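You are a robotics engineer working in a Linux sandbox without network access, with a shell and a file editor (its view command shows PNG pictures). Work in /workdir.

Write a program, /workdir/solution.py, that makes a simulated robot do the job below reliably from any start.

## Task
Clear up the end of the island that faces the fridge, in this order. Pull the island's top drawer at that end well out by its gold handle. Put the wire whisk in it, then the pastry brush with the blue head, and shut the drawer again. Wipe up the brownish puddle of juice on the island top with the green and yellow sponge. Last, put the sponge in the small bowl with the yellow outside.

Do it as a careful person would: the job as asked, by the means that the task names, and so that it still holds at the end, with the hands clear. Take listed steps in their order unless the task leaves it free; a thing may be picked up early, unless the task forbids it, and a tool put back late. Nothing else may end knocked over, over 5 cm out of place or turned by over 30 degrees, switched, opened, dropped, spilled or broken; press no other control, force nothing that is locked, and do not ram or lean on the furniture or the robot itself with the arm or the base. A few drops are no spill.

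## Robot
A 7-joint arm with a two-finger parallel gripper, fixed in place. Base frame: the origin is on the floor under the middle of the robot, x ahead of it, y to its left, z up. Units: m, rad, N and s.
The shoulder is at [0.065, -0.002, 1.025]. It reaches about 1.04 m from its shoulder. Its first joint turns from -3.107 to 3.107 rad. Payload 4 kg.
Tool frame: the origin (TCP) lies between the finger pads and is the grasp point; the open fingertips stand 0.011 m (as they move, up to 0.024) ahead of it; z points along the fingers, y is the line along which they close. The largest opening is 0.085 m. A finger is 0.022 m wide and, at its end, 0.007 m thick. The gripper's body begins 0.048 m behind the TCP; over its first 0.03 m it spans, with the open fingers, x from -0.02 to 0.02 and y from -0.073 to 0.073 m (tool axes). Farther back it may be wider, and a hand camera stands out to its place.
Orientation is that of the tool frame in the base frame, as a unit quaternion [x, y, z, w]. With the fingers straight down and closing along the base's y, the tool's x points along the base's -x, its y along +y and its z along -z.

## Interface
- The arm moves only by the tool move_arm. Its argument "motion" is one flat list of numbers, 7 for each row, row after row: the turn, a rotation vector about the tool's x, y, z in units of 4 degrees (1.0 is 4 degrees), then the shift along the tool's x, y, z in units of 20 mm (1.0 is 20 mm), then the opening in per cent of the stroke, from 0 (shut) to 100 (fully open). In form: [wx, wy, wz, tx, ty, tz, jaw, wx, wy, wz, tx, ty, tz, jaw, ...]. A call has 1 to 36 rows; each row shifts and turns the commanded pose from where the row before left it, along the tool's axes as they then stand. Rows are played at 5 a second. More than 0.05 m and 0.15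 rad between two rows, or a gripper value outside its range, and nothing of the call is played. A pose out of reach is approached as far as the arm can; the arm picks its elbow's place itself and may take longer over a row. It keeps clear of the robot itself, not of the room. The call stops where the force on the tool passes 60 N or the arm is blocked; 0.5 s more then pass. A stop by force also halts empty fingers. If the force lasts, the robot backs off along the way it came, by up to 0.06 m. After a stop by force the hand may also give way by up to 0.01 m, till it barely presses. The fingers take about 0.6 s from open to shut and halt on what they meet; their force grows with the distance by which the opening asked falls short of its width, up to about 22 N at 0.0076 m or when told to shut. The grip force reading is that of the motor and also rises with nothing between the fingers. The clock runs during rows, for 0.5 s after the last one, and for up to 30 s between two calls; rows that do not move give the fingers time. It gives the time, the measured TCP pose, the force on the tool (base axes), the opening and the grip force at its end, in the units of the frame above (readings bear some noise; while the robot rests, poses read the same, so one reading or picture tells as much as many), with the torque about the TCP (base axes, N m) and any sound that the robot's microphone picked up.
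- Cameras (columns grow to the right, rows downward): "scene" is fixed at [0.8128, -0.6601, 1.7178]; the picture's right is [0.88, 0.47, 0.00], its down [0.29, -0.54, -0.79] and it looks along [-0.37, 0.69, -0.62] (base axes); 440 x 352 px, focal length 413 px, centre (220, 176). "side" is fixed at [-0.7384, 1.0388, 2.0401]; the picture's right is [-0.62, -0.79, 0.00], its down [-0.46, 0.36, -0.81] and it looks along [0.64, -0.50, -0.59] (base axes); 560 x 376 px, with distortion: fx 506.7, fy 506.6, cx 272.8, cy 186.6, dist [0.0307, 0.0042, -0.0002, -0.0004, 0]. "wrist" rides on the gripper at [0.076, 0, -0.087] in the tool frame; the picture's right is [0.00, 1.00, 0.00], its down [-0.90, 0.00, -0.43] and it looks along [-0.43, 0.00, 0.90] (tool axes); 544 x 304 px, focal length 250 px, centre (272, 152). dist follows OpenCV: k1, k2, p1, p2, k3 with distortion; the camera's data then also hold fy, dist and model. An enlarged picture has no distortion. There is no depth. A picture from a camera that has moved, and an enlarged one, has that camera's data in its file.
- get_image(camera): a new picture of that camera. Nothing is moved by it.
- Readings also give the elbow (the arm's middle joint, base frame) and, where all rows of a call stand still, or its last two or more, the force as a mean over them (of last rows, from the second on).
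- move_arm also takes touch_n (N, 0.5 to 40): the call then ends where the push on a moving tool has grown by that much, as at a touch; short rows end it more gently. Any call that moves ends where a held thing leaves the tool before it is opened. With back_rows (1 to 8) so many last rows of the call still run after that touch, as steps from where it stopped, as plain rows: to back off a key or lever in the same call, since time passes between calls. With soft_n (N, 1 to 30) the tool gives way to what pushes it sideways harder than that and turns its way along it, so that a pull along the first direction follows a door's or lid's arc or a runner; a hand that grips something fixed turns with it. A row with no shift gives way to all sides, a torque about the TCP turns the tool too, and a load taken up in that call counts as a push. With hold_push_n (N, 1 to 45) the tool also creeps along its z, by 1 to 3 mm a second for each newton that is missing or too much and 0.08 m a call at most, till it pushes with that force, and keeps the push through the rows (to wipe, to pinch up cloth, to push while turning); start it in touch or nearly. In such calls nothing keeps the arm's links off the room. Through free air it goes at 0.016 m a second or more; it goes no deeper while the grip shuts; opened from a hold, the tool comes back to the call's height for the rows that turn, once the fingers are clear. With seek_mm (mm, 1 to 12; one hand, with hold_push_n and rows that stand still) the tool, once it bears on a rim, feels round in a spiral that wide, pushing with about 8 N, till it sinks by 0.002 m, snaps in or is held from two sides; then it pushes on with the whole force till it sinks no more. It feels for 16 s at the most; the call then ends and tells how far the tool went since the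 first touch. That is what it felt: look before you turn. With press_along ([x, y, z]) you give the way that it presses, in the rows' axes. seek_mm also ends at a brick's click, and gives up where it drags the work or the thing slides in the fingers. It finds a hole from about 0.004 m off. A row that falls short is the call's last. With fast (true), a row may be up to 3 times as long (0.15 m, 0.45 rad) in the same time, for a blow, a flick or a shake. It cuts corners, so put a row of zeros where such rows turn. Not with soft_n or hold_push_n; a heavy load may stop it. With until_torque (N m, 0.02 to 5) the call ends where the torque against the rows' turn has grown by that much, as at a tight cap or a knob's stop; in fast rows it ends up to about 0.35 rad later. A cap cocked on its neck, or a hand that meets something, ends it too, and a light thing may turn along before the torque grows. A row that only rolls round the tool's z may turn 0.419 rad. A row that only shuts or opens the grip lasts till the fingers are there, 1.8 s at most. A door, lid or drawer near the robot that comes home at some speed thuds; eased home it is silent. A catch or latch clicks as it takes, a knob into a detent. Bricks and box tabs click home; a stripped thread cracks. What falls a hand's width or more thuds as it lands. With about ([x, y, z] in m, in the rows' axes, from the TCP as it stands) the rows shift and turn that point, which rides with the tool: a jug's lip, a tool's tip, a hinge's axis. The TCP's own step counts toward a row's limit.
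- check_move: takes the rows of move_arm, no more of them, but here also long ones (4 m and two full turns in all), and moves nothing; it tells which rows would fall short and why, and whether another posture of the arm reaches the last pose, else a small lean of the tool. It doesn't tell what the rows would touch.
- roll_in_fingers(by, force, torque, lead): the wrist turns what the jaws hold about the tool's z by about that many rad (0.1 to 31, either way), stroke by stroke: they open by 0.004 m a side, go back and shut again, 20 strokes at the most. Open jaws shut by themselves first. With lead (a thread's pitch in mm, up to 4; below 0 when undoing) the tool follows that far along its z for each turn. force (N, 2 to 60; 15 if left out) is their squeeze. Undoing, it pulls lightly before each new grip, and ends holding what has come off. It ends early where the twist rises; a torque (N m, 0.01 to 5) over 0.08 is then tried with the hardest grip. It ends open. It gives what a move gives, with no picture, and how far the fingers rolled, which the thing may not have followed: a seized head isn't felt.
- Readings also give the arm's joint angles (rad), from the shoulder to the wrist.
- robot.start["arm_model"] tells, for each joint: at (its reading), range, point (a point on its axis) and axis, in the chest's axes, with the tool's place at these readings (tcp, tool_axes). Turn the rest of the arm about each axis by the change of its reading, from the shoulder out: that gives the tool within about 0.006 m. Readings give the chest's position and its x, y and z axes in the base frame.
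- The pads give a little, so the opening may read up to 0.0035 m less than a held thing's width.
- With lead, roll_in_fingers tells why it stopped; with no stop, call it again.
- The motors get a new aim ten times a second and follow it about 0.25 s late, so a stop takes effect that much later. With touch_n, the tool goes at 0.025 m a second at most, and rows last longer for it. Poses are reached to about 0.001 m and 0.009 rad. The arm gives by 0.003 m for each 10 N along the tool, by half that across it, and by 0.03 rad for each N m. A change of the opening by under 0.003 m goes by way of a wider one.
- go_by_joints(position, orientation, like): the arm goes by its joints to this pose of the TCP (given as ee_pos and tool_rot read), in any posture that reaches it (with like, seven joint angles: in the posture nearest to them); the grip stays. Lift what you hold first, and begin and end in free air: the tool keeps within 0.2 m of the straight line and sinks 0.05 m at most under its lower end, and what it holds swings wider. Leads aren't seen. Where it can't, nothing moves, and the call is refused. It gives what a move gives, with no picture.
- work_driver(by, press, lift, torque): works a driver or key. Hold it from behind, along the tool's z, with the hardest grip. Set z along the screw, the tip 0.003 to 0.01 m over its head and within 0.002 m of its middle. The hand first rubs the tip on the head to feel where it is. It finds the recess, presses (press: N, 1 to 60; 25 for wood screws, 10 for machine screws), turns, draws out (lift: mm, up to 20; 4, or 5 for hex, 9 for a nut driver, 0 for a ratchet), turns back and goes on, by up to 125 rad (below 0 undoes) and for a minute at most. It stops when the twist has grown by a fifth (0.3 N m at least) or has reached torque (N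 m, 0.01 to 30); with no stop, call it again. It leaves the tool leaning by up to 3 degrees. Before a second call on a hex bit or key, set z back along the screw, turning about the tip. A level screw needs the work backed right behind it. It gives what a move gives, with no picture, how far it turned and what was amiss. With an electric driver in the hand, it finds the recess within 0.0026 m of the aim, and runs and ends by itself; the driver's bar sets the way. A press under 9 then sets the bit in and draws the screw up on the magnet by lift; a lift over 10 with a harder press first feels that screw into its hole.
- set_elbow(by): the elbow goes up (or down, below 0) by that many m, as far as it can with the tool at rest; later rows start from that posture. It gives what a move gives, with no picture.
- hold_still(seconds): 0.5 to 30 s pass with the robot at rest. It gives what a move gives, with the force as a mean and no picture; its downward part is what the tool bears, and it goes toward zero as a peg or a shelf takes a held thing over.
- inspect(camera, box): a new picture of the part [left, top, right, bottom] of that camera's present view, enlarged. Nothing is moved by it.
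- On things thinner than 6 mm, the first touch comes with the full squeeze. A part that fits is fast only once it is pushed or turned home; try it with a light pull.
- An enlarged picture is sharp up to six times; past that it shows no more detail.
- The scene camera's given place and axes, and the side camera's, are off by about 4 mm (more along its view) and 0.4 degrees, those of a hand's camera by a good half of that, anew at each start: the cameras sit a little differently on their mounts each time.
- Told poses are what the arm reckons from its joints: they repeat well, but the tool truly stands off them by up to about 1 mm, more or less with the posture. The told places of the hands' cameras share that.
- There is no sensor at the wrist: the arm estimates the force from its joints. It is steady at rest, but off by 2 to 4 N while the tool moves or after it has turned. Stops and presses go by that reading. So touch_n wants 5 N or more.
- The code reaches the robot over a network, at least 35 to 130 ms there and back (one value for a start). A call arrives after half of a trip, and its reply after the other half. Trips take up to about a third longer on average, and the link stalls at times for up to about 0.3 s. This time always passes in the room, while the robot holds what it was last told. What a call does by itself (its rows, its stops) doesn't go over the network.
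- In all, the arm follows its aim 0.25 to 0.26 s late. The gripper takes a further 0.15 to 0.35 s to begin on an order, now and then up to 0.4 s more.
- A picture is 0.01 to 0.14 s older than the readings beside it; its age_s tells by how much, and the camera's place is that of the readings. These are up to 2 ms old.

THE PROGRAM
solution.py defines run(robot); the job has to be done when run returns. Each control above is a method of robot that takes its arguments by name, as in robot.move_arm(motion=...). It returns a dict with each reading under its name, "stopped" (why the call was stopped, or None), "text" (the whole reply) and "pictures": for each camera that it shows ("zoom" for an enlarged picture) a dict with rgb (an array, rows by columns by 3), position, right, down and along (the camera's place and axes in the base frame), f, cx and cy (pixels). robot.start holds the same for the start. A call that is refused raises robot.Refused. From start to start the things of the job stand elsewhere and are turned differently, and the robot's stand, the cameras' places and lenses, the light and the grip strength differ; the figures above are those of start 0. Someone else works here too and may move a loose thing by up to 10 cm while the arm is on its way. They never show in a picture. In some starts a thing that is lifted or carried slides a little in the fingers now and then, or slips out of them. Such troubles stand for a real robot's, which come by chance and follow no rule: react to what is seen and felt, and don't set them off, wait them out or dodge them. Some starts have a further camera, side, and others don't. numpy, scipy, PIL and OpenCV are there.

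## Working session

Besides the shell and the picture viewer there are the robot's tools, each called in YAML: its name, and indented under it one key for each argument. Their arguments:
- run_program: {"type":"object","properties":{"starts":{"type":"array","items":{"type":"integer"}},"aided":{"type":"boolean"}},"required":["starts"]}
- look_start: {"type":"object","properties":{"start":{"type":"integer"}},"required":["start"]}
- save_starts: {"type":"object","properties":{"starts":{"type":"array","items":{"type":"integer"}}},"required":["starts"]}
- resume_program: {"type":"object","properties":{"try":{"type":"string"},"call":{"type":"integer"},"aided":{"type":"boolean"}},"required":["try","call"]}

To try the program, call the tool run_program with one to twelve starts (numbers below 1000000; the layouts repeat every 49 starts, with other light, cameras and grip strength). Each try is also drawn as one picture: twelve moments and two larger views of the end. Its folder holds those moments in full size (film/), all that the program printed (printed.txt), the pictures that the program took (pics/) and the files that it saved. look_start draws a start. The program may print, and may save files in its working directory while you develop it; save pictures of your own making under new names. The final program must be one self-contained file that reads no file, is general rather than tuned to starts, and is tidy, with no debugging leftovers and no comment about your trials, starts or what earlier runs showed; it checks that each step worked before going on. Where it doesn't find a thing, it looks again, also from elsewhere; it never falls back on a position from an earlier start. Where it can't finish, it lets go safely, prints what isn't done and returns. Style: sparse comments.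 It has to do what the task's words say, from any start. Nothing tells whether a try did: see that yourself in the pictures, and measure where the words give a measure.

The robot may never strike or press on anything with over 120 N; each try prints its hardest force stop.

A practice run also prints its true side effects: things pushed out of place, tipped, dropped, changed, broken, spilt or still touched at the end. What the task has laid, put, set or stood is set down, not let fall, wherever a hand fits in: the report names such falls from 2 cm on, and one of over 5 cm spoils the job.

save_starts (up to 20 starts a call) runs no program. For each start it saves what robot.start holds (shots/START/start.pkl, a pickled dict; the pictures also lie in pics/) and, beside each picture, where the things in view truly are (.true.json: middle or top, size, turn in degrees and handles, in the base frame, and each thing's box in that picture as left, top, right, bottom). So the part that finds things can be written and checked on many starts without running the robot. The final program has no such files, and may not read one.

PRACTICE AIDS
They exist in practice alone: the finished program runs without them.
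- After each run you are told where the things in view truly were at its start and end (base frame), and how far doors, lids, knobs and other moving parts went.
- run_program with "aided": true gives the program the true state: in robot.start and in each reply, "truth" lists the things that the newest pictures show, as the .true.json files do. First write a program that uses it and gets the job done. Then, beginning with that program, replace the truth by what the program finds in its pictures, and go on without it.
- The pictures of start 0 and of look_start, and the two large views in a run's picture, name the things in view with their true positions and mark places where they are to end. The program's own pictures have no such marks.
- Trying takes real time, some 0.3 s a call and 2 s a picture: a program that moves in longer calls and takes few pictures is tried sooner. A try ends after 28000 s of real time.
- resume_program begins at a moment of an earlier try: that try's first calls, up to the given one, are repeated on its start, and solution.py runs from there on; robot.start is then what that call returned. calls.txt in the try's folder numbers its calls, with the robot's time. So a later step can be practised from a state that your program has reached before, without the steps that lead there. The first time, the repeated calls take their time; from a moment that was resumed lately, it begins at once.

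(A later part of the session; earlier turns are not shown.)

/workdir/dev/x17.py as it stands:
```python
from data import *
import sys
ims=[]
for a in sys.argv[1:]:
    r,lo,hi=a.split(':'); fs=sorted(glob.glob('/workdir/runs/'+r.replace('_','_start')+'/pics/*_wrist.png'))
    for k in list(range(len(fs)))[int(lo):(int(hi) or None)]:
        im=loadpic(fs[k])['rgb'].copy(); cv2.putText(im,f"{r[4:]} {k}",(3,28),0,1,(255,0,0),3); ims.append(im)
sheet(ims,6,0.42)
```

run_program:
  starts: [1413,1414,1415,1416,1417,1418,1419,1420,1421,1422,1423,1424]

```text
start 1413: the program ran to its end; ended at 324 s after 138 calls; force stops 0; side effects: none; picture: runs/095_start1413/film.png
truly, at the start (base frame, m): left top drawer middle [0.654, -0.268, 0.766], slid to 0.0 (shut 0.0, open 0.46); whisk middle [0.87, 0.08, 0.937], turned 0.0 degrees; pastry brush middle [0.523, 0.058, 0.916], turned -56.0 degrees; sponge middle [0.804, -0.017, 0.926]; cereal bowl middle [0.874, -0.224, 0.944], turned 112.0 degrees
truly, at the end (base frame, m): left top drawer middle [0.654, -0.268, 0.766], slid to 0.0 (shut 0.0, open 0.46); whisk middle [0.652, -0.115, 0.769], turned 90.0 degrees; pastry brush middle [0.558, -0.233, 0.748], turned 90.0 degrees; sponge middle [0.876, -0.222, 0.951]; cereal bowl middle [0.874, -0.224, 0.944], turned 112.0 degrees; lemon middle [1.02, -0.35, 0.938], turned -90.0 degrees; kitchen scale middle [0.87, -0.47, 0.919], turned -90.0 degrees; kitchen scale tare button middle [0.784, -0.525, 0.929], slid to -0.0 (shut 0.0, open 0.002); water jug middle [1.15, -0.27, 1.015], turned -150.0 degrees
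truly, parts that move: left top drawer slides from 0 (shut) to 460 (open) mm: 0 at the start, 0 to 285.5 on the way, 0 at the end; kitchen scale tare button slides from 0 (shut) to 2 (open) mm: -0 at the start, -0 to -0 on the way, -0 at the end; right pantry door turns from 0 (shut) to 105 (open) degrees: 0 at the start, 0 to 0 on the way, 0 at the end; left pantry door turns from 0 (shut) to 95 (open) degrees: 0 at the start, 0 to 0 on the way, 0 at the end; dial turns from 0 (shut) to 355 (open) degrees: 0 at the start, 0 to 0 on the way, 0 at the end; blender speed dial turns from 0 (shut) to 120 (open) degrees: 0 at the start, 0 to 0 on the way, 0 at the end
All done.

start 1414: the program ran to its end; ended at 335 s after 146 calls; force stops 0; side effects: none; picture: runs/095_start1414/film.png
truly, at the start (base frame, m): left top drawer middle [0.718, 0.554, 0.766], slid to 0.0 (shut 0.0, open 0.46); whisk middle [0.37, 0.77, 0.937], turned 90.0 degrees; pastry brush middle [0.66, 0.436, 0.916], turned 31.0 degrees; sponge middle [0.376, 0.551, 0.926]; cereal bowl middle [0.623, 0.793, 0.944], turned 81.0 degrees
truly, at the end (base frame, m): left top drawer middle [0.718, 0.554, 0.766], slid to 0.0 (shut 0.0, open 0.46); whisk middle [0.619, 0.669, 0.769], turned -1.0 degrees; pastry brush middle [0.512, 0.456, 0.748], turned 0.0 degrees; sponge middle [0.63, 0.803, 0.954]; cereal bowl middle [0.623, 0.793, 0.944], turned 80.0 degrees; lemon middle [0.8, 0.92, 0.938], turned 0.0 degrees; apple middle [0.437, 1.041, 0.955], turned 0.0 degrees; serving bowl middle [0.47, 1.05, 0.96], turned 0.0 degrees; orange middle [0.503, 1.071, 0.956], turned 39.0 degrees; water jug middle [0.72, 1.05, 1.015], turned -60.0 degrees; kitchen scale middle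 [0.92, 0.77, 0.919], turned 0.0 degrees
truly, parts that move: left top drawer slides from 0 (shut) to 460 (open) mm: 0 at the start, 0 to 400.1 on the way, 0 at the end; left pantry door turns from 0 (shut) to 95 (open) degrees: 0 at the start, 0 to 0 on the way, 0 at the end; right pantry door turns from 0 (shut) to 105 (open) degrees: 0 at the start, 0 to 0 on the way, 0 at the end; kitchen scale tare button slides from 0 (shut) to 2 (open) mm: -0 at the start, -0 to -0 on the way, -0 at the end; dial turns from 0 (shut) to 355 (open) degrees: 0 at the start, 0 to 0 on the way, 0 at the end
Trying again: the arm finds no way there.
All done.

start 1415: the program ran to its end; ended at 273 s after 127 calls; force stops 0; side effects: none; picture: runs/095_start1415/film.png
truly, at the start (base frame, m): left top drawer middle [0.518, 0.604, 0.766], slid to 0.0 (shut 0.0, open 0.46); whisk middle [0.17, 0.82, 0.937], turned 90.0 degrees; pastry brush middle [0.342, 0.49, 0.916], turned -67.0 degrees; sponge middle [0.161, 0.593, 0.926]; cereal bowl middle [0.425, 0.885, 0.944], turned -5.0 degrees
truly, at the end (base frame, m): left top drawer middle [0.518, 0.604, 0.766], slid to 0.0 (shut 0.0, open 0.46); whisk middle [0.342, 0.527, 0.769], turned 180.0 degrees; pastry brush middle [0.524, 0.506, 0.748], turned 2.0 degrees; sponge middle [0.429, 0.895, 0.953]; cereal bowl middle [0.425, 0.885, 0.944], turned -4.0 degrees; lemon middle [0.6, 0.97, 0.938], turned 0.0 degrees; serving bowl middle [0.27, 1.1, 0.96], turned 0.0 degrees; apple middle [0.237, 1.091, 0.955], turned 0.0 degrees; water jug middle [0.52, 1.1, 1.015], turned -60.0 degrees; kitchen scale middle [0.72, 0.82, 0.919], turned 0.0 degrees; orange middle [0.303, 1.121, 0.956], turned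 39.0 degrees; kitchen scale tare button middle [0.775, 0.734, 0.929], slid to -0.0 (shut 0.0, open 0.002)
truly, parts that move: left top drawer slides from 0 (shut) to 460 (open) mm: 0 at the start, 0 to 182.5 on the way, 0 at the end; kitchen scale tare button slides from 0 (shut) to 2 (open) mm: -0 at the start, -0 to -0 on the way, -0 at the end; left pantry door turns from 0 (shut) to 95 (open) degrees: 0 at the start, 0 to 0 on the way, 0 at the end; right pantry door turns from 0 (shut) to 105 (open) degrees: 0 at the start, 0 to 0 on the way, 0 at the end; dial turns from 0 (shut) to 355 (open) degrees: 0 at the start, 0 to 0 on the way, 0 at the end
Trying again: the whisk slipped out.
The whisk already lies in the drawer.
All done.

start 1416: the program ran to its end; ended at 293 s after 132 calls; force stops 0; side effects: none; picture: runs/095_start1416/film.png
truly, at the start (base frame, m): left top drawer middle [0.468, 0.654, 0.766], slid to 0.0 (shut 0.0, open 0.46); whisk middle [0.12, 0.87, 0.937], turned 90.0 degrees; pastry brush middle [0.319, 0.506, 0.916], turned -105.0 degrees; sponge middle [0.083, 0.657, 0.926]; cereal bowl middle [0.25, 0.924, 0.944], turned -3.0 degrees
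truly, at the end (base frame, m): left top drawer middle [0.468, 0.654, 0.766], slid to 0.0 (shut 0.0, open 0.46); whisk middle [0.318, 0.609, 0.769], turned -176.0 degrees; pastry brush middle [0.437, 0.579, 0.748], turned 0.0 degrees; sponge middle [0.253, 0.936, 0.954]; cereal bowl middle [0.25, 0.924, 0.944], turned -3.0 degrees; apple middle [0.187, 1.141, 0.955], turned 0.0 degrees; serving bowl middle [0.22, 1.15, 0.96], turned 0.0 degrees; orange middle [0.253, 1.171, 0.956], turned 39.0 degrees; lemon middle [0.55, 1.02, 0.938], turned 0.0 degrees
truly, parts that move: left top drawer slides from 0 (shut) to 460 (open) mm: 0 at the start, 0 to 232.5 on the way, 0 at the end; left pantry door turns from 0 (shut) to 95 (open) degrees: 0 at the start, 0 to 0 on the way, 0 at the end; right pantry door turns from 0 (shut) to 105 (open) degrees: 0 at the start, 0 to 0 on the way, 0 at the end; kitchen scale tare button slides from 0 (shut) to 2 (open) mm: -0 at the start, -0 to -0 on the way, -0 at the end
All done.

start 1417: the program ran to its end; ended at 209 s after 95 calls; force stops 0; side effects: none; picture: runs/095_start1417/film.png
truly, at the start (base frame, m): left top drawer middle [0.318, 0.504, 0.766], slid to 0.0 (shut 0.0, open 0.46); whisk middle [-0.009, 0.655, 0.937], turned -179.0 degrees; pastry brush middle [0.176, 0.345, 0.916], turned -3.0 degrees; sponge middle [0.257, 0.451, 0.926]; cereal bowl middle [0.281, 0.729, 0.944], turned -93.0 degrees
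truly, at the end (base frame, m): left top drawer middle [0.318, 0.504, 0.766], slid to 0.0 (shut 0.0, open 0.46); whisk middle [-0.009, 0.655, 0.937], turned -179.0 degrees; pastry brush middle [0.176, 0.345, 0.916], turned -3.0 degrees; sponge middle [0.279, 0.731, 0.951]; cereal bowl middle [0.281, 0.729, 0.944], turned -93.0 degrees; lemon middle [0.4, 0.87, 0.938], turned 0.0 degrees; kitchen scale middle [0.52, 0.72, 0.919], turned 0.0 degrees; kitchen scale tare button middle [0.575, 0.634, 0.929], slid to -0.0 (shut 0.0, open 0.002); water jug middle [0.32, 1.0, 1.015], turned -60.0 degrees; serving bowl middle [0.07, 1.0, 0.96], turned 0.0 degrees
truly, parts that move: left top drawer slides from 0 (shut) to 460 (open) mm: 0 at the start, 0 to 82.5 on the way, 0 at the end; kitchen scale tare button slides from 0 (shut) to 2 (open) mm: -0 at the start, -0 to -0 on the way, -0 at the end; right pantry door turns from 0 (shut) to 105 (open) degrees: 0 at the start, 0 to 0 on the way, 0 at the end; left pantry door turns from 0 (shut) to 95 (open) degrees: 0 at the start, 0 to 0 on the way, 0 at the end; dial turns from 0 (shut) to 355 (open) degrees: 0 at the start, 0 to 0 on the way, 0 at the end; blender speed dial turns from 0 (shut) to 120 (open) degrees: 0 at the start, 0 to 0 on the way, 0 at the end
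Not done: pulling the drawer well out and putting the whisk and the brush in (it meets the robot's pedestal after 0.08 m, too little for the hand)

start 1418: the program ran to its end; ended at 304 s after 136 calls; force stops 0; side effects: none; picture: runs/095_start1418/film.png
truly, at the start (base frame, m): left top drawer middle [0.368, 0.654, 0.766], slid to 0.0 (shut 0.0, open 0.46); whisk middle [0.02, 0.87, 0.937], turned 90.0 degrees; pastry brush middle [0.066, 0.506, 0.916], turned -133.0 degrees; sponge middle [0.055, 0.675, 0.926]; cereal bowl middle [0.276, 0.879, 0.944], turned 49.0 degrees
truly, at the end (base frame, m): left top drawer middle [0.368, 0.654, 0.766], slid to 0.0 (shut 0.0, open 0.46); whisk middle [0.181, 0.61, 0.769], turned -177.0 degrees; pastry brush middle [0.297, 0.578, 0.748], turned 180.0 degrees; sponge middle [0.276, 0.885, 0.951]; cereal bowl middle [0.276, 0.879, 0.944], turned 49.0 degrees; lemon middle [0.45, 1.02, 0.938], turned 0.0 degrees; kitchen scale middle [0.57, 0.87, 0.919], turned 0.0 degrees; kitchen scale tare button middle [0.625, 0.784, 0.929], slid to -0.0 (shut 0.0, open 0.002)
truly, parts that move: left top drawer slides from 0 (shut) to 460 (open) mm: 0 at the start, 0 to 232.5 on the way, 0 at the end; kitchen scale tare button slides from 0 (shut) to 2 (open) mm: -0 at the start, -0 to -0 on the way, -0 at the end; right pantry door turns from 0 (shut) to 105 (open) degrees: 0 at the start, 0 to 0 on the way, 0 at the end; left pantry door turns from 0 (shut) to 95 (open) degrees: 0 at the start, 0 to 0 on the way, 0 at the end; dial turns from 0 (shut) to 355 (open) degrees: 0 at the start, 0 to 0 on the way, 0 at the end
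All done.

start 1419: the program ran to its end; ended at 322 s after 147 calls; force stops 0; side effects: none; picture: runs/095_start1419/film.png
truly, at the start (base frame, m): left top drawer middle [0.722, 0.132, 0.766], slid to 0.0 (shut 0.0, open 0.46); whisk middle [0.629, 0.531, 0.937], turned 45.0 degrees; pastry brush middle [0.493, 0.217, 0.916], turned 150.0 degrees; sponge middle [0.463, 0.388, 0.926]; cereal bowl middle [0.785, 0.415, 0.944], turned 111.0 degrees
truly, at the end (base frame, m): left top drawer middle [0.722, 0.132, 0.766], slid to 0.0 (shut 0.0, open 0.46); whisk middle [0.565, 0.19, 0.756], turned 133.0 degrees; pastry brush middle [0.662, 0.062, 0.748], turned -44.0 degrees; sponge middle [0.788, 0.416, 0.951]; cereal bowl middle [0.785, 0.415, 0.944], turned 111.0 degrees; apple middle [0.868, 0.675, 0.955], turned -45.0 degrees; lemon middle [1.039, 0.333, 0.938], turned -45.0 degrees; serving bowl middle [0.898, 0.658, 0.96], turned -45.0 degrees; orange middle [0.936, 0.65, 0.956], turned -6.0 degrees; water jug middle [1.075, 0.481, 1.015], turned -105.0 degrees; kitchen scale middle [1.018, 0.142, 0.919], turned -45.0 degrees
truly, parts that move: left top drawer slides from 0 (shut) to 460 (open) mm: 0 at the start, 0 to 197 on the way, 0 at the end; kitchen scale tare button slides from 0 (shut) to 2 (open) mm: -0 at the start, -0 to -0 on the way, -0 at the end; right pantry door turns from 0 (shut) to 105 (open) degrees: 0 at the start, 0 to 0 on the way, 0 at the end; left pantry door turns from 0 (shut) to 95 (open) degrees: 0 at the start, 0 to 0 on the way, 0 at the end
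All done.

start 1420: the program ran to its end; ended at 345 s after 149 calls; force stops 0; side effects: none; picture: runs/095_start1420/film.png
truly, at the start (base frame, m): left top drawer middle [0.568, 0.554, 0.766], slid to 0.0 (shut 0.0, open 0.46); whisk middle [0.185, 0.751, 0.937], turned -77.0 degrees; pastry brush middle [0.355, 0.413, 0.916], turned 88.0 degrees; sponge middle [0.194, 0.4, 0.926]; cereal bowl middle [0.478, 0.775, 0.944], turned 82.0 degrees
truly, at the end (base frame, m): left top drawer middle [0.568, 0.554, 0.766], slid to 0.0 (shut 0.0, open 0.46); whisk middle [0.467, 0.672, 0.769], turned 0.0 degrees; pastry brush middle [0.488, 0.442, 0.747], turned -2.0 degrees; sponge middle [0.48, 0.78, 0.951]; cereal bowl middle [0.478, 0.775, 0.944], turned 82.0 degrees; lemon middle [0.65, 0.92, 0.938], turned 0.0 degrees; kitchen scale middle [0.77, 0.77, 0.919], turned 0.0 degrees; apple middle [0.287, 1.041, 0.955], turned 0.0 degrees; serving bowl middle [0.32, 1.05, 0.96], turned 0.0 degrees
truly, parts that move: left top drawer slides from 0 (shut) to 460 (open) mm: 0 at the start, 0 to 400.2 on the way, 0 at the end; kitchen scale tare button slides from 0 (shut) to 2 (open) mm: -0 at the start, -0 to -0 on the way, -0 at the end; right pantry door turns from 0 (shut) to 105 (open) degrees: 0 at the start, 0 to 0 on the way, 0 at the end; left pantry door turns from 0 (shut) to 95 (open) degrees: 0 at the start, 0 to 0 on the way, 0 at the end; dial turns from 0 (shut) to 355 (open) degrees: 0 at the start, 0 to 0 on the way, 0 at the end
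Trying again: the brush slipped out.
The brush already lies in the drawer.
All done.

start 1421: the program ran to its end; ended at 188 s after 92 calls; force stops 0; side effects: none; picture: runs/095_start1421/film.png
truly, at the start (base frame, m): left top drawer middle [0.581, 0.132, 0.766], slid to 0.0 (shut 0.0, open 0.46); whisk middle [0.462, 0.533, 0.937], turned -112.0 degrees; pastry brush middle [0.235, 0.259, 0.916], turned -33.0 degrees; sponge middle [0.342, 0.342, 0.926]; cereal bowl middle [0.697, 0.376, 0.944], turned 57.0 degrees
truly, at the end (base frame, m): left top drawer middle [0.581, 0.132, 0.766], slid to 0.0 (shut 0.0, open 0.46); whisk middle [0.462, 0.533, 0.937], turned -112.0 degrees; pastry brush middle [0.311, 0.212, 0.916], turned -33.0 degrees; sponge middle [0.698, 0.376, 0.95]; cereal bowl middle [0.697, 0.376, 0.944], turned 57.0 degrees; lemon middle [0.898, 0.333, 0.938], turned -45.0 degrees; water jug middle [0.933, 0.481, 1.015], turned -105.0 degrees; kitchen scale middle [0.877, 0.142, 0.919], turned -45.0 degrees; serving bowl middle [0.756, 0.658, 0.96], turned -45.0 degrees; apple middle [0.726, 0.675, 0.955], turned -45.0 degrees; orange middle [0.795, 0.65, 0.956], turned -6.0 degrees; kitchen scale tare button middle [0.855, 0.042, 0.929], slid to -0.0 (shut 0.0, open 0.002)
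truly, parts that move: left top drawer slides from 0 (shut) to 460 (open) mm: 0 at the start, 0 to 31.7 on the way, 0 at the end; kitchen scale tare button slides from 0 (shut) to 2 (open) mm: -0 at the start, -0 to -0 on the way, -0 at the end; right pantry door turns from 0 (shut) to 105 (open) degrees: 0 at the start, 0 to 0 on the way, 0 at the end; left pantry door turns from 0 (shut) to 95 (open) degrees: 0 at the start, 0 to 0 on the way, 0 at the end; dial turns from 0 (shut) to 355 (open) degrees: 0 at the start, 0 to 0 on the way, 0 at the end
Not done: pulling the drawer well out and putting the whisk and the brush in (it meets the robot's pedestal after 0.03 m, too little for the hand)

start 1422: the program ran to its end; ended at 218 s after 100 calls; force stops 0; side effects: none; picture: runs/095_start1422/film.png
truly, at the start (base frame, m): left top drawer middle [0.418, 0.504, 0.766], slid to 0.0 (shut 0.0, open 0.46); whisk middle [0.082, 0.695, 0.937], turned -55.0 degrees; pastry brush middle [0.257, 0.393, 0.916], turned 114.0 degrees; sponge middle [0.057, 0.497, 0.926]; cereal bowl middle [0.304, 0.761, 0.944], turned -31.0 degrees
truly, at the end (base frame, m): left top drawer middle [0.418, 0.504, 0.766], slid to 0.0 (shut 0.0, open 0.46); whisk middle [0.082, 0.695, 0.937], turned -55.0 degrees; pastry brush middle [0.257, 0.393, 0.916], turned 114.0 degrees; sponge middle [0.306, 0.761, 0.95]; cereal bowl middle [0.304, 0.761, 0.944], turned -31.0 degrees; lemon middle [0.5, 0.87, 0.938], turned 0.0 degrees; water jug middle [0.42, 1.0, 1.015], turned -60.0 degrees; serving bowl middle [0.17, 1.0, 0.96], turned 0.0 degrees; apple middle [0.137, 0.991, 0.955], turned 0.0 degrees; orange middle [0.203, 1.021, 0.956], turned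 39.0 degrees; kitchen scale middle [0.62, 0.72, 0.919], turned 0.0 degrees
truly, parts that move: left top drawer slides from 0 (shut) to 460 (open) mm: 0 at the start, 0 to 82.5 on the way, 0 at the end; kitchen scale tare button slides from 0 (shut) to 2 (open) mm: -0 at the start, -0 to -0 on the way, -0 at the end; right pantry door turns from 0 (shut) to 105 (open) degrees: 0 at the start, 0 to 0 on the way, 0 at the end; left pantry door turns from 0 (shut) to 95 (open) degrees: 0 at the start, 0 to 0 on the way, 0 at the end; dial turns from 0 (shut) to 355 (open) degrees: 0 at the start, 0 to 0 on the way, 0 at the end
Not done: pulling the drawer well out and putting the whisk and the brush in (it meets the robot's pedestal after 0.08 m, too little for the hand)

start 1423: the program ran to its end; ended at 317 s after 128 calls; force stops 0; side effects: none; picture: runs/095_start1423/film.png
truly, at the start (base frame, m): left top drawer middle [0.468, 0.554, 0.766], slid to 0.0 (shut 0.0, open 0.46); whisk middle [0.136, 0.741, 0.937], turned 71.0 degrees; pastry brush middle [0.291, 0.414, 0.916], turned 92.0 degrees; sponge middle [0.154, 0.508, 0.926]; cereal bowl middle [0.392, 0.76, 0.944], turned -173.0 degrees
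truly, at the end (base frame, m): left top drawer middle [0.468, 0.554, 0.766], slid to -0.0 (shut 0.0, open 0.46); whisk middle [0.431, 0.523, 0.769], turned 70.0 degrees; pastry brush middle [0.38, 0.484, 0.763], turned 111.0 degrees; sponge middle [0.393, 0.763, 0.951]; cereal bowl middle [0.392, 0.76, 0.944], turned -173.0 degrees; lemon middle [0.55, 0.92, 0.938], turned 0.0 degrees; kitchen scale middle [0.67, 0.77, 0.919], turned 0.0 degrees; water jug middle [0.47, 1.05, 1.015], turned -60.0 degrees; kitchen scale tare button middle [0.725, 0.684, 0.929], slid to -0.0 (shut 0.0, open 0.002); serving bowl middle [0.22, 1.05, 0.96], turned 0.0 degrees; apple middle [0.187, 1.041, 0.955], turned 0.0 degrees
truly, parts that move: left top drawer slides from 0 (shut) to 460 (open) mm: 0 at the start, 0 to 132.5 on the way, -0 at the end; kitchen scale tare button slides from 0 (shut) to 2 (open) mm: -0 at the start, -0 to -0 on the way, -0 at the end; right pantry door turns from 0 (shut) to 105 (open) degrees: 0 at the start, 0 to 0 on the way, 0 at the end; left pantry door turns from 0 (shut) to 95 (open) degrees: 0 at the start, 0 to 0 on the way, 0 at the end; dial turns from 0 (shut) to 355 (open) degrees: 0 at the start, 0 to 0 on the way, 0 at the end
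All done.

start 1424: the program ran to its end; ended at 181 s after 83 calls; force stops 0; side effects: none; picture: runs/095_start1424/film.png
truly, at the start (base frame, m): left top drawer middle [0.581, 0.132, 0.766], slid to 0.0 (shut 0.0, open 0.46); whisk middle [0.477, 0.52, 0.937], turned -120.0 degrees; pastry brush middle [0.254, 0.248, 0.916], turned -69.0 degrees; sponge middle [0.357, 0.326, 0.926]; cereal bowl middle [0.641, 0.422, 0.944], turned -16.0 degrees
truly, at the end (base frame, m): left top drawer middle [0.581, 0.132, 0.766], slid to 0.0 (shut 0.0, open 0.46); whisk middle [0.477, 0.52, 0.937], turned -120.0 degrees; pastry brush middle [0.288, 0.224, 0.916], turned -69.0 degrees; sponge middle [0.643, 0.423, 0.95]; cereal bowl middle [0.641, 0.422, 0.944], turned -16.0 degrees; serving bowl middle [0.757, 0.658, 0.96], turned -45.0 degrees; apple middle [0.727, 0.675, 0.955], turned -45.0 degrees; lemon middle [0.898, 0.332, 0.938], turned -45.0 degrees; orange middle [0.795, 0.65, 0.956], turned -6.0 degrees; water jug middle [0.933, 0.481, 1.015], turned -105.0 degrees; kitchen scale middle [0.877, 0.141, 0.919], turned -45.0 degrees
truly, parts that move: left top drawer slides from 0 (shut) to 460 (open) mm: 0 at the start, 0 to 31.7 on the way, 0 at the end; kitchen scale tare button slides from 0 (shut) to 2 (open) mm: -0 at the start, -0 to -0 on the way, -0 at the end; right pantry door turns from 0 (shut) to 105 (open) degrees: 0 at the start, 0 to 0 on the way, 0 at the end; left pantry door turns from 0 (shut) to 95 (open) degrees: 0 at the start, 0 to 0 on the way, 0 at the end; dial turns from 0 (shut) to 355 (open) degrees: 0 at the start, 0 to 0 on the way, 0 at the end
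Not done: pulling the drawer well out and putting the whisk and the brush in (it meets the robot's pedestal after 0.03 m, too little for the hand)
```

run_program:
  starts: [1425,1426,1427]

```text
start 1425: the program ran to its end; ended at 299 s after 128 calls; force stops 0; side effects: none; picture: runs/096_start1425/film.png
truly, at the start (base frame, m): left top drawer middle [0.722, 0.061, 0.766], slid to 0.0 (shut 0.0, open 0.46); whisk middle [0.629, 0.46, 0.937], turned 45.0 degrees; pastry brush middle [0.498, 0.089, 0.916], turned 109.0 degrees; sponge middle [0.409, 0.246, 0.926]; cereal bowl middle [0.842, 0.284, 0.944], turned -121.0 degrees
truly, at the end (base frame, m): left top drawer middle [0.722, 0.061, 0.766], slid to 0.0 (shut 0.0, open 0.46); whisk middle [0.542, 0.144, 0.769], turned 134.0 degrees; pastry brush middle [0.638, 0.017, 0.748], turned -45.0 degrees; sponge middle [0.845, 0.286, 0.951]; cereal bowl middle [0.842, 0.284, 0.944], turned -121.0 degrees; lemon middle [1.039, 0.262, 0.938], turned -45.0 degrees; kitchen scale middle [1.018, 0.071, 0.919], turned -45.0 degrees; water jug middle [1.075, 0.411, 1.015], turned -105.0 degrees; serving bowl middle [0.898, 0.587, 0.96], turned -45.0 degrees; apple middle [0.868, 0.604, 0.955], turned -45.0 degrees; orange middle [0.936, 0.579, 0.956], turned -6.0 degrees; kitchen scale tare button middle [0.996, -0.029, 0.929], slid to -0.0 (shut 0.0, open 0.002)
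truly, parts that move: left top drawer slides from 0 (shut) to 460 (open) mm: 0 at the start, 0 to 197 on the way, 0 at the end; kitchen scale tare button slides from 0 (shut) to 2 (open) mm: -0 at the start, -0 to -0 on the way, -0 at the end; right pantry door turns from 0 (shut) to 105 (open) degrees: 0 at the start, 0 to 0 on the way, 0 at the end; left pantry door turns from 0 (shut) to 95 (open) degrees: 0 at the start, 0 to 0 on the way, 0 at the end; dial turns from 0 (shut) to 355 (open) degrees: 0 at the start, 0 to 0 on the way, 0 at the end
All done.

start 1426: the program ran to its end; ended at 301 s after 131 calls; force stops 0; side effects: none; picture: runs/096_start1426/film.png
truly, at the start (base frame, m): left top drawer middle [0.518, 0.604, 0.766], slid to 0.0 (shut 0.0, open 0.46); whisk middle [0.17, 0.82, 0.937], turned 90.0 degrees; pastry brush middle [0.319, 0.469, 0.916], turned 13.0 degrees; sponge middle [0.236, 0.576, 0.926]; cereal bowl middle [0.318, 0.855, 0.944], turned 117.0 degrees
truly, at the end (base frame, m): left top drawer middle [0.518, 0.604, 0.766], slid to 0.0 (shut 0.0, open 0.46); whisk middle [0.331, 0.527, 0.769], turned 179.0 degrees; pastry brush middle [0.522, 0.504, 0.748], turned 0.0 degrees; sponge middle [0.318, 0.857, 0.951]; cereal bowl middle [0.318, 0.855, 0.944], turned 117.0 degrees; apple middle [0.237, 1.091, 0.955], turned 0.0 degrees; serving bowl middle [0.27, 1.1, 0.96], turned 0.0 degrees; orange middle [0.303, 1.121, 0.956], turned 39.0 degrees
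truly, parts that move: left top drawer slides from 0 (shut) to 460 (open) mm: 0 at the start, 0 to 182.5 on the way, 0 at the end; kitchen scale tare button slides from 0 (shut) to 2 (open) mm: -0 at the start, -0 to -0 on the way, -0 at the end; right pantry door turns from 0 (shut) to 105 (open) degrees: 0 at the start, 0 to 0 on the way, 0 at the end; left pantry door turns from 0 (shut) to 95 (open) degrees: 0 at the start, 0 to 0 on the way, 0 at the end
All done.

start 1427: the program ran to its end; ended at 184 s after 85 calls; force stops 0; side effects: none; picture: runs/096_start1427/film.png
truly, at the start (base frame, m): left top drawer middle [0.418, 0.504, 0.766], slid to 0.0 (shut 0.0, open 0.46); whisk middle [0.07, 0.72, 0.937], turned 90.0 degrees; pastry brush middle [0.166, 0.342, 0.916], turned -31.0 degrees; sponge middle [0.042, 0.509, 0.926]; cereal bowl middle [0.303, 0.77, 0.944], turned 174.0 degrees
truly, at the end (base frame, m): left top drawer middle [0.418, 0.504, 0.766], slid to 0.0 (shut 0.0, open 0.46); whisk middle [0.07, 0.72, 0.937], turned 90.0 degrees; pastry brush middle [0.234, 0.352, 0.916], turned -30.0 degrees; sponge middle [0.303, 0.77, 0.95]; cereal bowl middle [0.303, 0.77, 0.944], turned 174.0 degrees; lemon middle [0.5, 0.87, 0.938], turned 0.0 degrees; water jug middle [0.42, 1.0, 1.015], turned -60.0 degrees; serving bowl middle [0.17, 1.0, 0.96], turned 0.0 degrees; apple middle [0.137, 0.991, 0.955], turned 0.0 degrees; orange middle [0.203, 1.021, 0.956], turned 39.0 degrees; kitchen scale middle [0.62, 0.72, 0.919], turned 0.0 degrees
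truly, parts that move: left top drawer slides from 0 (shut) to 460 (open) mm: 0 at the start, 0 to 82.5 on the way, 0 at the end; kitchen scale tare button slides from 0 (shut) to 2 (open) mm: -0 at the start, -0 to -0 on the way, -0 at the end; right pantry door turns from 0 (shut) to 105 (open) degrees: 0 at the start, 0 to 0 on the way, 0 at the end; left pantry door turns from 0 (shut) to 95 (open) degrees: 0 at the start, 0 to 0 on the way, 0 at the end; dial turns from 0 (shut) to 355 (open) degrees: 0 at the start, 0 to 0 on the way, 0 at the end
Not done: pulling the drawer well out and putting the whisk and the brush in (it meets the robot's pedestal after 0.08 m, too little for the hand)
```

```bash
cd /workdir; for s in 095_start1415 095_start1420; do echo $s; awk 'NR>44 && NR<104 {printf "%s:%s:%s ", $1,$2,substr($4,1,3)}' runs/$s/calls.txt; echo; done
```

```text
095_start1415
45:105.7:mov 46:105.8:get 47:108.6:mov 48:109.9:go_ 49:112.8:mov 50:114.1:go_ 51:114.2:get 52:124.6:mov 53:124.7:get 54:125.9:mov 55:128.2:mov 56:128.2:get 57:129.7:mov 58:131.1:mov 59:135.8:mov 60:136.8:mov 61:139.2:mov 62:140.7:go_ 63:143.0:mov 64:144.6:go_ 65:144.6:get 66:149.0:mov 67:151.2:go_ 68:151.3:get 69:156.2:mov 70:158.3:go_ 71:158.4:get 72:159.5:mov 73:161.7:mov 74:161.7:get 75:163.9:mov 76:164.9:mov 77:168.7:mov 78:176.5:mov 79:178.4:mov 80:179.8:mov 81:182.4:mov 82:186.1:mov 83:187.8:go_ 84:187.9:get 85:190.5:mov 86:192.8:mov 87:193.8:mov 88:195.8:mov 89:197.2:mov 90:204.6:mov 91:207.8:mov 92:209.3:mov 93:210.3:mov 94:212.0:mov 95:214.3:mov 96:216.6:mov 97:218.8:mov 98:220.0:go_ 99:220.1:get 100:221.7:mov 101:223.3:go_ 102:224.8:mov 103:226.4:go_ 
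095_start1420
45:107.8:mov 46:115.6:mov 47:117.9:mov 48:120.3:mov 49:121.3:mov 50:123.7:mov 51:125.0:go_ 52:127.1:mov 53:128.9:go_ 54:131.1:mov 55:133.1:go_ 56:133.2:get 57:136.3:mov 58:138.2:go_ 59:142.3:mov 60:144.8:go_ 61:144.9:get 62:155.5:mov 63:155.6:get 64:156.6:mov 65:158.9:mov 66:159.0:get 67:160.7:mov 68:161.6:mov 69:166.8:mov 70:174.6:mov 71:176.2:mov 72:177.6:mov 73:180.5:mov 74:182.8:mov 75:185.0:go_ 76:187.2:mov 77:189.5:go_ 78:189.6:get 79:193.7:mov 80:195.5:go_ 81:195.6:get 82:199.4:mov 83:201.3:go_ 84:201.4:get 85:202.4:mov 86:204.6:mov 87:204.6:get 88:206.6:mov 89:207.6:mov 90:213.4:mov 91:217.8:mov 92:219.3:mov 93:220.3:mov 94:224.1:mov 95:224.2:get 96:227.4:mov 97:228.7:go_ 98:230.1:mov 99:231.0:mov 100:233.0:mov 101:234.6:mov 102:242.3:mov 103:250.1:mov 
```

run_program:
  starts: [1428,1429,1430,1431,1432,1433,1434,1435,1436,1437]

```text
start 1428: the program ran to its end; ended at 293 s after 128 calls; force stops 0; side effects: none; picture: runs/097_start1428/film.png
truly, at the start (base frame, m): left top drawer middle [0.518, 0.604, 0.766], slid to 0.0 (shut 0.0, open 0.46); whisk middle [0.17, 0.82, 0.937], turned 90.0 degrees; pastry brush middle [0.172, 0.464, 0.916], turned -27.0 degrees; sponge middle [0.276, 0.6, 0.926]; cereal bowl middle [0.312, 0.86, 0.944], turned 97.0 degrees
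truly, at the end (base frame, m): left top drawer middle [0.518, 0.604, 0.766], slid to 0.0 (shut 0.0, open 0.46); whisk middle [0.33, 0.528, 0.769], turned 180.0 degrees; pastry brush middle [0.518, 0.504, 0.748], turned 0.0 degrees; sponge middle [0.314, 0.866, 0.951]; cereal bowl middle [0.312, 0.86, 0.944], turned 97.0 degrees; apple middle [0.237, 1.091, 0.955], turned 0.0 degrees; serving bowl middle [0.27, 1.1, 0.96], turned 0.0 degrees; orange middle [0.303, 1.121, 0.956], turned 39.0 degrees
truly, parts that move: left top drawer slides from 0 (shut) to 460 (open) mm: 0 at the start, 0 to 182.5 on the way, 0 at the end; kitchen scale tare button slides from 0 (shut) to 2 (open) mm: -0 at the start, -0 to -0 on the way, -0 at the end; right pantry door turns from 0 (shut) to 105 (open) degrees: 0 at the start, 0 to 0 on the way, 0 at the end; left pantry door turns from 0 (shut) to 95 (open) degrees: 0 at the start, 0 to 0 on the way, 0 at the end
All done.

start 1429: the program ran to its end; ended at 343 s after 141 calls; force stops 0; side effects: none; picture: runs/097_start1429/film.png
truly, at the start (base frame, m): left top drawer middle [0.568, 0.554, 0.766], slid to 0.0 (shut 0.0, open 0.46); whisk middle [0.22, 0.77, 0.937], turned 90.0 degrees; pastry brush middle [0.323, 0.444, 0.916], turned 2.0 degrees; sponge middle [0.216, 0.553, 0.926]; cereal bowl middle [0.448, 0.812, 0.944], turned -86.0 degrees
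truly, at the end (base frame, m): left top drawer middle [0.568, 0.554, 0.766], slid to 0.0 (shut 0.0, open 0.46); whisk middle [0.45, 0.666, 0.769], turned 179.0 degrees; pastry brush middle [0.465, 0.459, 0.748], turned 0.0 degrees; sponge middle [0.451, 0.819, 0.951]; cereal bowl middle [0.448, 0.812, 0.944], turned -86.0 degrees; lemon middle [0.65, 0.92, 0.938], turned 0.0 degrees; apple middle [0.287, 1.041, 0.955], turned 0.0 degrees; serving bowl middle [0.32, 1.05, 0.96], turned 0.0 degrees; orange middle [0.353, 1.071, 0.956], turned 39.0 degrees; water jug middle [0.57, 1.05, 1.015], turned -60.0 degrees; kitchen scale middle [0.77, 0.77, 0.919], turned 0.0 degrees
truly, parts that move: left top drawer slides from 0 (shut) to 460 (open) mm: 0 at the start, 0 to 397.7 on the way, 0 at the end; kitchen scale tare button slides from 0 (shut) to 2 (open) mm: -0 at the start, -0 to -0 on the way, -0 at the end; right pantry door turns from 0 (shut) to 105 (open) degrees: 0 at the start, 0 to 0 on the way, 0 at the end; left pantry door turns from 0 (shut) to 95 (open) degrees: 0 at the start, 0 to 0 on the way, 0 at the end
All done.

start 1430: the program ran to its end; ended at 323 s after 132 calls; force stops 0; side effects: none; picture: runs/097_start1430/film.png
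truly, at the start (base frame, m): left top drawer middle [0.618, 0.504, 0.766], slid to 0.0 (shut 0.0, open 0.46); whisk middle [0.27, 0.72, 0.937], turned 90.0 degrees; pastry brush middle [0.319, 0.368, 0.916], turned -20.0 degrees; sponge middle [0.307, 0.492, 0.926]; cereal bowl middle [0.502, 0.732, 0.944], turned 149.0 degrees
truly, at the end (base frame, m): left top drawer middle [0.618, 0.504, 0.766], slid to -0.0 (shut 0.0, open 0.46); whisk middle [0.466, 0.614, 0.769], turned 179.0 degrees; pastry brush middle [0.52, 0.407, 0.748], turned 0.0 degrees; sponge middle [0.502, 0.737, 0.951]; cereal bowl middle [0.502, 0.732, 0.944], turned 149.0 degrees; lemon middle [0.7, 0.87, 0.938], turned 0.0 degrees; apple middle [0.337, 0.991, 0.955], turned 0.0 degrees; serving bowl middle [0.37, 1.0, 0.96], turned 0.0 degrees; orange middle [0.403, 1.021, 0.956], turned 39.0 degrees; water jug middle [0.62, 1.0, 1.015], turned -60.0 degrees; kitchen scale middle [0.82, 0.72, 0.919], turned 0.0 degrees
truly, parts that move: left top drawer slides from 0 (shut) to 460 (open) mm: 0 at the start, 0 to 394.7 on the way, -0 at the end; kitchen scale tare button slides from 0 (shut) to 2 (open) mm: -0 at the start, -0 to -0 on the way, -0 at the end; left pantry door turns from 0 (shut) to 95 (open) degrees: 0 at the start, 0 to 0 on the way, 0 at the end; right pantry door turns from 0 (shut) to 105 (open) degrees: 0 at the start, 0 to 0 on the way, 0 at the end
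All done.

start 1431: the program ran to its end; ended at 598 s after 275 calls; force stops 0; side effects: none; picture: runs/097_start1431/film.png
truly, at the start (base frame, m): left top drawer middle [0.368, 0.554, 0.766], slid to 0.0 (shut 0.0, open 0.46); whisk middle [0.003, 0.696, 0.937], turned 74.0 degrees; pastry brush middle [0.149, 0.457, 0.916], turned -178.0 degrees; sponge middle [0.025, 0.386, 0.926]; cereal bowl middle [0.18, 0.785, 0.944], turned -107.0 degrees
truly, at the end (base frame, m): left top drawer middle [0.368, 0.554, 0.766], slid to 0.0 (shut 0.0, open 0.46); whisk middle [0.316, 0.532, 0.769], turned 77.0 degrees; pastry brush middle [0.263, 0.491, 0.748], turned 92.0 degrees; sponge middle [0.18, 0.786, 0.95]; cereal bowl middle [0.18, 0.785, 0.944], turned -107.0 degrees; apple middle [0.087, 1.041, 0.955], turned 0.0 degrees; serving bowl middle [0.12, 1.05, 0.96], turned 0.0 degrees; lemon middle [0.45, 0.92, 0.938], turned 0.0 degrees; orange middle [0.153, 1.071, 0.956], turned 39.0 degrees; water jug middle [0.37, 1.05, 1.015], turned -60.0 degrees
truly, parts that move: left top drawer slides from 0 (shut) to 460 (open) mm: 0 at the start, 0 to 132.5 on the way, 0 at the end; kitchen scale tare button slides from 0 (shut) to 2 (open) mm: -0 at the start, -0 to -0 on the way, -0 at the end; right pantry door turns from 0 (shut) to 105 (open) degrees: 0 at the start, 0 to 0 on the way, 0 at the end; left pantry door turns from 0 (shut) to 95 (open) degrees: 0 at the start, 0 to 0 on the way, 0 at the end
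Trying again: the brush slipped out.
Trying again: the brush slipped out.
Trying again: the brush is not seen in the drawer.
Not done: putting the brush in the drawer (the brush was not found)

start 1432: the program ran to its end; ended at 339 s after 141 calls; force stops 0; side effects: none; picture: runs/097_start1432/film.png
truly, at the start (base frame, m): left top drawer middle [0.793, -0.151, 0.766], slid to 0.0 (shut 0.0, open 0.46); whisk middle [0.622, 0.21, 0.937], turned 41.0 degrees; pastry brush middle [0.595, -0.059, 0.916], turned 141.0 degrees; sponge middle [0.535, -0.148, 0.926]; cereal bowl middle [0.832, 0.142, 0.944], turned -68.0 degrees
truly, at the end (base frame, m): left top drawer middle [0.793, -0.151, 0.766], slid to 0.0 (shut 0.0, open 0.46); whisk middle [0.762, 0.05, 0.769], turned -46.0 degrees; pastry brush middle [0.578, -0.072, 0.748], turned 135.0 degrees; sponge middle [0.832, 0.142, 0.95]; cereal bowl middle [0.832, 0.142, 0.944], turned -68.0 degrees; apple middle [0.939, 0.392, 0.955], turned -45.0 degrees; serving bowl middle [0.969, 0.375, 0.96], turned -45.0 degrees; orange middle [1.007, 0.367, 0.956], turned -6.0 degrees; lemon middle [1.11, 0.05, 0.938], turned -45.0 degrees; water jug middle [1.145, 0.198, 1.015], turned -105.0 degrees
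truly, parts that move: left top drawer slides from 0 (shut) to 460 (open) mm: 0 at the start, 0 to 402.9 on the way, 0 at the end; left pantry door turns from 0 (shut) to 95 (open) degrees: 0 at the start, 0 to 0 on the way, 0 at the end; right pantry door turns from 0 (shut) to 105 (open) degrees: 0 at the start, 0 to 0 on the way, 0 at the end
All done.

start 1433: the program ran to its end; ended at 307 s after 133 calls; force stops 0; side effects: none; picture: runs/097_start1433/film.png
truly, at the start (base frame, m): left top drawer middle [0.618, 0.504, 0.766], slid to 0.0 (shut 0.0, open 0.46); whisk middle [0.27, 0.72, 0.937], turned 90.0 degrees; pastry brush middle [0.408, 0.36, 0.916], turned 23.0 degrees; sponge middle [0.264, 0.511, 0.926]; cereal bowl middle [0.516, 0.764, 0.944], turned 96.0 degrees
truly, at the end (base frame, m): left top drawer middle [0.618, 0.504, 0.766], slid to 0.0 (shut 0.0, open 0.46); whisk middle [0.465, 0.616, 0.769], turned 179.0 degrees; pastry brush middle [0.518, 0.407, 0.748], turned -1.0 degrees; sponge middle [0.519, 0.77, 0.951]; cereal bowl middle [0.516, 0.764, 0.944], turned 96.0 degrees; lemon middle [0.7, 0.87, 0.938], turned 0.0 degrees; apple middle [0.337, 0.991, 0.955], turned 0.0 degrees; serving bowl middle [0.37, 1.0, 0.96], turned 0.0 degrees; orange middle [0.403, 1.021, 0.956], turned 39.0 degrees; water jug middle [0.62, 1.0, 1.015], turned -60.0 degrees; kitchen scale middle [0.82, 0.72, 0.919], turned 0.0 degrees
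truly, parts that move: left top drawer slides from 0 (shut) to 460 (open) mm: 0 at the start, 0 to 397.2 on the way, 0 at the end; kitchen scale tare button slides from 0 (shut) to 2 (open) mm: -0 at the start, -0 to -0 on the way, -0 at the end; left pantry door turns from 0 (shut) to 95 (open) degrees: 0 at the start, 0 to 0 on the way, 0 at the end; right pantry door turns from 0 (shut) to 105 (open) degrees: 0 at the start, 0 to 0 on the way, 0 at the end; dial turns from 0 (shut) to 355 (open) degrees: 0 at the start, 0 to 0 on the way, 0 at the end
All done.

start 1434: the program ran to its end; ended at 203 s after 89 calls; force stops 0; side effects: none; picture: runs/097_start1434/film.png
truly, at the start (base frame, m): left top drawer middle [0.652, 0.132, 0.766], slid to 0.0 (shut 0.0, open 0.46); whisk middle [0.558, 0.531, 0.937], turned 45.0 degrees; pastry brush middle [0.429, 0.281, 0.916], turned -150.0 degrees; sponge middle [0.479, 0.137, 0.926]; cereal bowl middle [0.766, 0.344, 0.944], turned 132.0 degrees
truly, at the end (base frame, m): left top drawer middle [0.652, 0.132, 0.766], slid to 0.0 (shut 0.0, open 0.46); whisk middle [0.558, 0.531, 0.937], turned 45.0 degrees; pastry brush middle [0.429, 0.281, 0.916], turned -150.0 degrees; sponge middle [0.766, 0.345, 0.95]; cereal bowl middle [0.766, 0.344, 0.944], turned 132.0 degrees; lemon middle [0.969, 0.333, 0.938], turned -45.0 degrees; kitchen scale middle [0.947, 0.142, 0.919], turned -45.0 degrees; water jug middle [1.004, 0.481, 1.015], turned -105.0 degrees; kitchen scale tare button middle [0.926, 0.042, 0.929], slid to -0.0 (shut 0.0, open 0.002); serving bowl middle [0.827, 0.658, 0.96], turned -45.0 degrees; apple middle [0.797, 0.675, 0.955], turned -45.0 degrees; orange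 middle [0.865, 0.65, 0.956], turned -6.0 degrees
truly, parts that move: left top drawer slides from 0 (shut) to 460 (open) mm: 0 at the start, 0 to 97 on the way, 0 at the end; kitchen scale tare button slides from 0 (shut) to 2 (open) mm: -0 at the start, -0 to -0 on the way, -0 at the end; right pantry door turns from 0 (shut) to 105 (open) degrees: 0 at the start, 0 to 0 on the way, 0 at the end; left pantry door turns from 0 (shut) to 95 (open) degrees: 0 at the start, 0 to 0 on the way, 0 at the end; dial turns from 0 (shut) to 355 (open) degrees: 0 at the start, 0 to 0 on the way, 0 at the end
Not done: pulling the drawer well out and putting the whisk and the brush in (it meets the robot's pedestal after 0.10 m, too little for the hand)

start 1435: the program ran to its end; ended at 354 s after 156 calls; force stops 0; side effects: none; picture: runs/097_start1435/film.png
truly, at the start (base frame, m): left top drawer middle [0.793, -0.08, 0.766], slid to 0.0 (shut 0.0, open 0.46); whisk middle [0.7, 0.318, 0.937], turned 45.0 degrees; pastry brush middle [0.643, -0.05, 0.916], turned 138.0 degrees; sponge middle [0.595, 0.122, 0.926]; cereal bowl middle [0.847, 0.204, 0.944], turned 76.0 degrees
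truly, at the end (base frame, m): left top drawer middle [0.793, -0.08, 0.766], slid to 0.0 (shut 0.0, open 0.46); whisk middle [0.766, 0.107, 0.769], turned 135.0 degrees; pastry brush middle [0.675, -0.099, 0.748], turned 136.0 degrees; sponge middle [0.85, 0.206, 0.951]; cereal bowl middle [0.847, 0.204, 0.944], turned 76.0 degrees; apple middle [0.939, 0.463, 0.955], turned -45.0 degrees; serving bowl middle [0.969, 0.446, 0.96], turned -45.0 degrees; orange middle [1.007, 0.438, 0.956], turned -6.0 degrees; lemon middle [1.11, 0.121, 0.938], turned -45.0 degrees; water jug middle [1.145, 0.269, 1.015], turned -105.0 degrees
truly, parts that move: left top drawer slides from 0 (shut) to 460 (open) mm: 0 at the start, 0 to 397.8 on the way, 0 at the end; left pantry door turns from 0 (shut) to 95 (open) degrees: 0 at the start, 0 to 0 on the way, 0 at the end; right pantry door turns from 0 (shut) to 105 (open) degrees: 0 at the start, 0 to 0 on the way, 0 at the end; kitchen scale tare button slides from 0 (shut) to 2 (open) mm: -0 at the start, -0 to -0 on the way, -0 at the end
Trying again: the brush slipped out.
All done.

start 1436: the program ran to its end; ended at 314 s after 134 calls; force stops 0; side effects: none; picture: runs/097_start1436/film.png
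truly, at the start (base frame, m): left top drawer middle [0.418, 0.604, 0.766], slid to 0.0 (shut 0.0, open 0.46); whisk middle [0.07, 0.82, 0.937], turned 90.0 degrees; pastry brush middle [0.309, 0.501, 0.916], turned -27.0 degrees; sponge middle [0.033, 0.529, 0.926]; cereal bowl middle [0.276, 0.841, 0.944], turned -89.0 degrees
truly, at the end (base frame, m): left top drawer middle [0.418, 0.604, 0.766], slid to 0.0 (shut 0.0, open 0.46); whisk middle [0.266, 0.528, 0.769], turned -180.0 degrees; pastry brush middle [0.421, 0.504, 0.748], turned 0.0 degrees; sponge middle [0.279, 0.852, 0.954]; cereal bowl middle [0.276, 0.841, 0.944], turned -89.0 degrees; lemon middle [0.5, 0.97, 0.938], turned 0.0 degrees; apple middle [0.137, 1.091, 0.955], turned 0.0 degrees; serving bowl middle [0.17, 1.1, 0.96], turned 0.0 degrees; orange middle [0.203, 1.121, 0.956], turned 39.0 degrees; water jug middle [0.42, 1.1, 1.015], turned -60.0 degrees; kitchen scale middle [0.62, 0.82, 0.919], turned 0.0 degrees
truly, parts that move: left top drawer slides from 0 (shut) to 460 (open) mm: 0 at the start, 0 to 182.5 on the way, 0 at the end; kitchen scale tare button slides from 0 (shut) to 2 (open) mm: -0 at the start, -0 to -0 on the way, -0 at the end; right pantry door turns from 0 (shut) to 105 (open) degrees: 0 at the start, 0 to 0 on the way, 0 at the end; left pantry door turns from 0 (shut) to 95 (open) degrees: 0 at the start, 0 to 0 on the way, 0 at the end
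All done.

start 1437: the program ran to its end; ended at 326 s after 135 calls; force stops 0; side effects: none; picture: runs/097_start1437/film.png
truly, at the start (base frame, m): left top drawer middle [0.568, 0.554, 0.766], slid to 0.0 (shut 0.0, open 0.46); whisk middle [0.18, 0.767, 0.937], turned -90.0 degrees; pastry brush middle [0.235, 0.473, 0.916], turned -178.0 degrees; sponge middle [0.486, 0.48, 0.926]; cereal bowl middle [0.356, 0.783, 0.944], turned -10.0 degrees
truly, at the end (base frame, m): left top drawer middle [0.568, 0.554, 0.766], slid to 0.0 (shut 0.0, open 0.46); whisk middle [0.398, 0.672, 0.769], turned 0.0 degrees; pastry brush middle [0.433, 0.456, 0.748], turned 0.0 degrees; sponge middle [0.355, 0.788, 0.951]; cereal bowl middle [0.356, 0.783, 0.944], turned -10.0 degrees; apple middle [0.287, 1.041, 0.955], turned 0.0 degrees; serving bowl middle [0.32, 1.05, 0.96], turned 0.0 degrees; orange middle [0.353, 1.071, 0.956], turned 39.0 degrees
truly, parts that move: left top drawer slides from 0 (shut) to 460 (open) mm: 0 at the start, 0 to 401.6 on the way, 0 at the end; kitchen scale tare button slides from 0 (shut) to 2 (open) mm: -0 at the start, -0 to -0 on the way, -0 at the end; right pantry door turns from 0 (shut) to 105 (open) degrees: 0 at the start, 0 to 0 on the way, 0 at the end; left pantry door turns from 0 (shut) to 95 (open) degrees: 0 at the start, 0 to 0 on the way, 0 at the end
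All done.
```

```bash
cd /workdir; awk 'NR>60 && NR<160 {printf "%s:%s:%s ", $1,$2,substr($4,1,3)}' runs/097_start1431/calls.txt; echo; cd dev; ls ../runs/097_start1431/pics/*_wrist.png | wc -l; python3 x17.py 097_1431:13:43
```

```text
61:139.5:get 62:172.5:mov 63:175.5:mov 64:175.6:get 65:176.7:mov 66:178.9:mov 67:178.9:get 68:180.6:mov 69:183.2:mov 70:187.7:mov 71:195.5:mov 72:203.2:mov 73:205.2:mov 74:206.6:mov 75:212.3:mov 76:214.1:mov 77:216.4:go_ 78:218.6:mov 79:221.1:go_ 80:223.3:mov 81:225.5:go_ 82:225.6:get 83:229.7:mov 84:231.8:go_ 85:231.9:get 86:235.8:mov 87:237.2:go_ 88:239.5:mov 89:240.8:go_ 90:240.9:get 91:252.3:mov 92:253.9:go_ 93:256.1:mov 94:257.7:go_ 95:257.8:get 96:258.9:mov 97:261.2:mov 98:261.3:get 99:264.1:mov 100:266.4:mov 101:268.7:mov 102:268.8:get 103:278.2:mov 104:279.6:go_ 105:279.6:get 106:280.7:mov 107:282.9:mov 108:282.9:get 109:285.7:mov 110:286.7:mov 111:288.9:mov 112:289.9:mov 113:292.2:mov 114:294.4:mov 115:295.7:go_ 116:295.8:get 117:298.2:mov 118:298.2:get 119:302.8:mov 120:306.4:mov 121:306.4:get 122:311.1:mov 123:312.5:go_ 124:316.3:mov 125:318.0:go_ 126:318.1:get 127:320.8:mov 128:320.8:get 129:323.5:mov 130:325.2:go_ 131:325.3:get 132:327.9:mov 133:329.7:go_ 134:329.8:get 135:339.9:mov 136:339.9:get 137:341.1:mov 138:343.2:mov 139:343.3:get 140:345.4:mov 141:346.4:mov 142:348.4:mov 143:356.2:mov 144:360.1:mov 145:361.5:mov 146:365.7:mov 147:367.9:mov 148:369.2:go_ 149:371.4:mov 150:372.9:go_ 151:373.0:get 152:375.1:mov 153:375.2:get 154:379.8:mov 155:383.7:mov 156:384.8:go_ 157:384.9:get 158:389.6:mov 159:390.9:go_ 
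62
```

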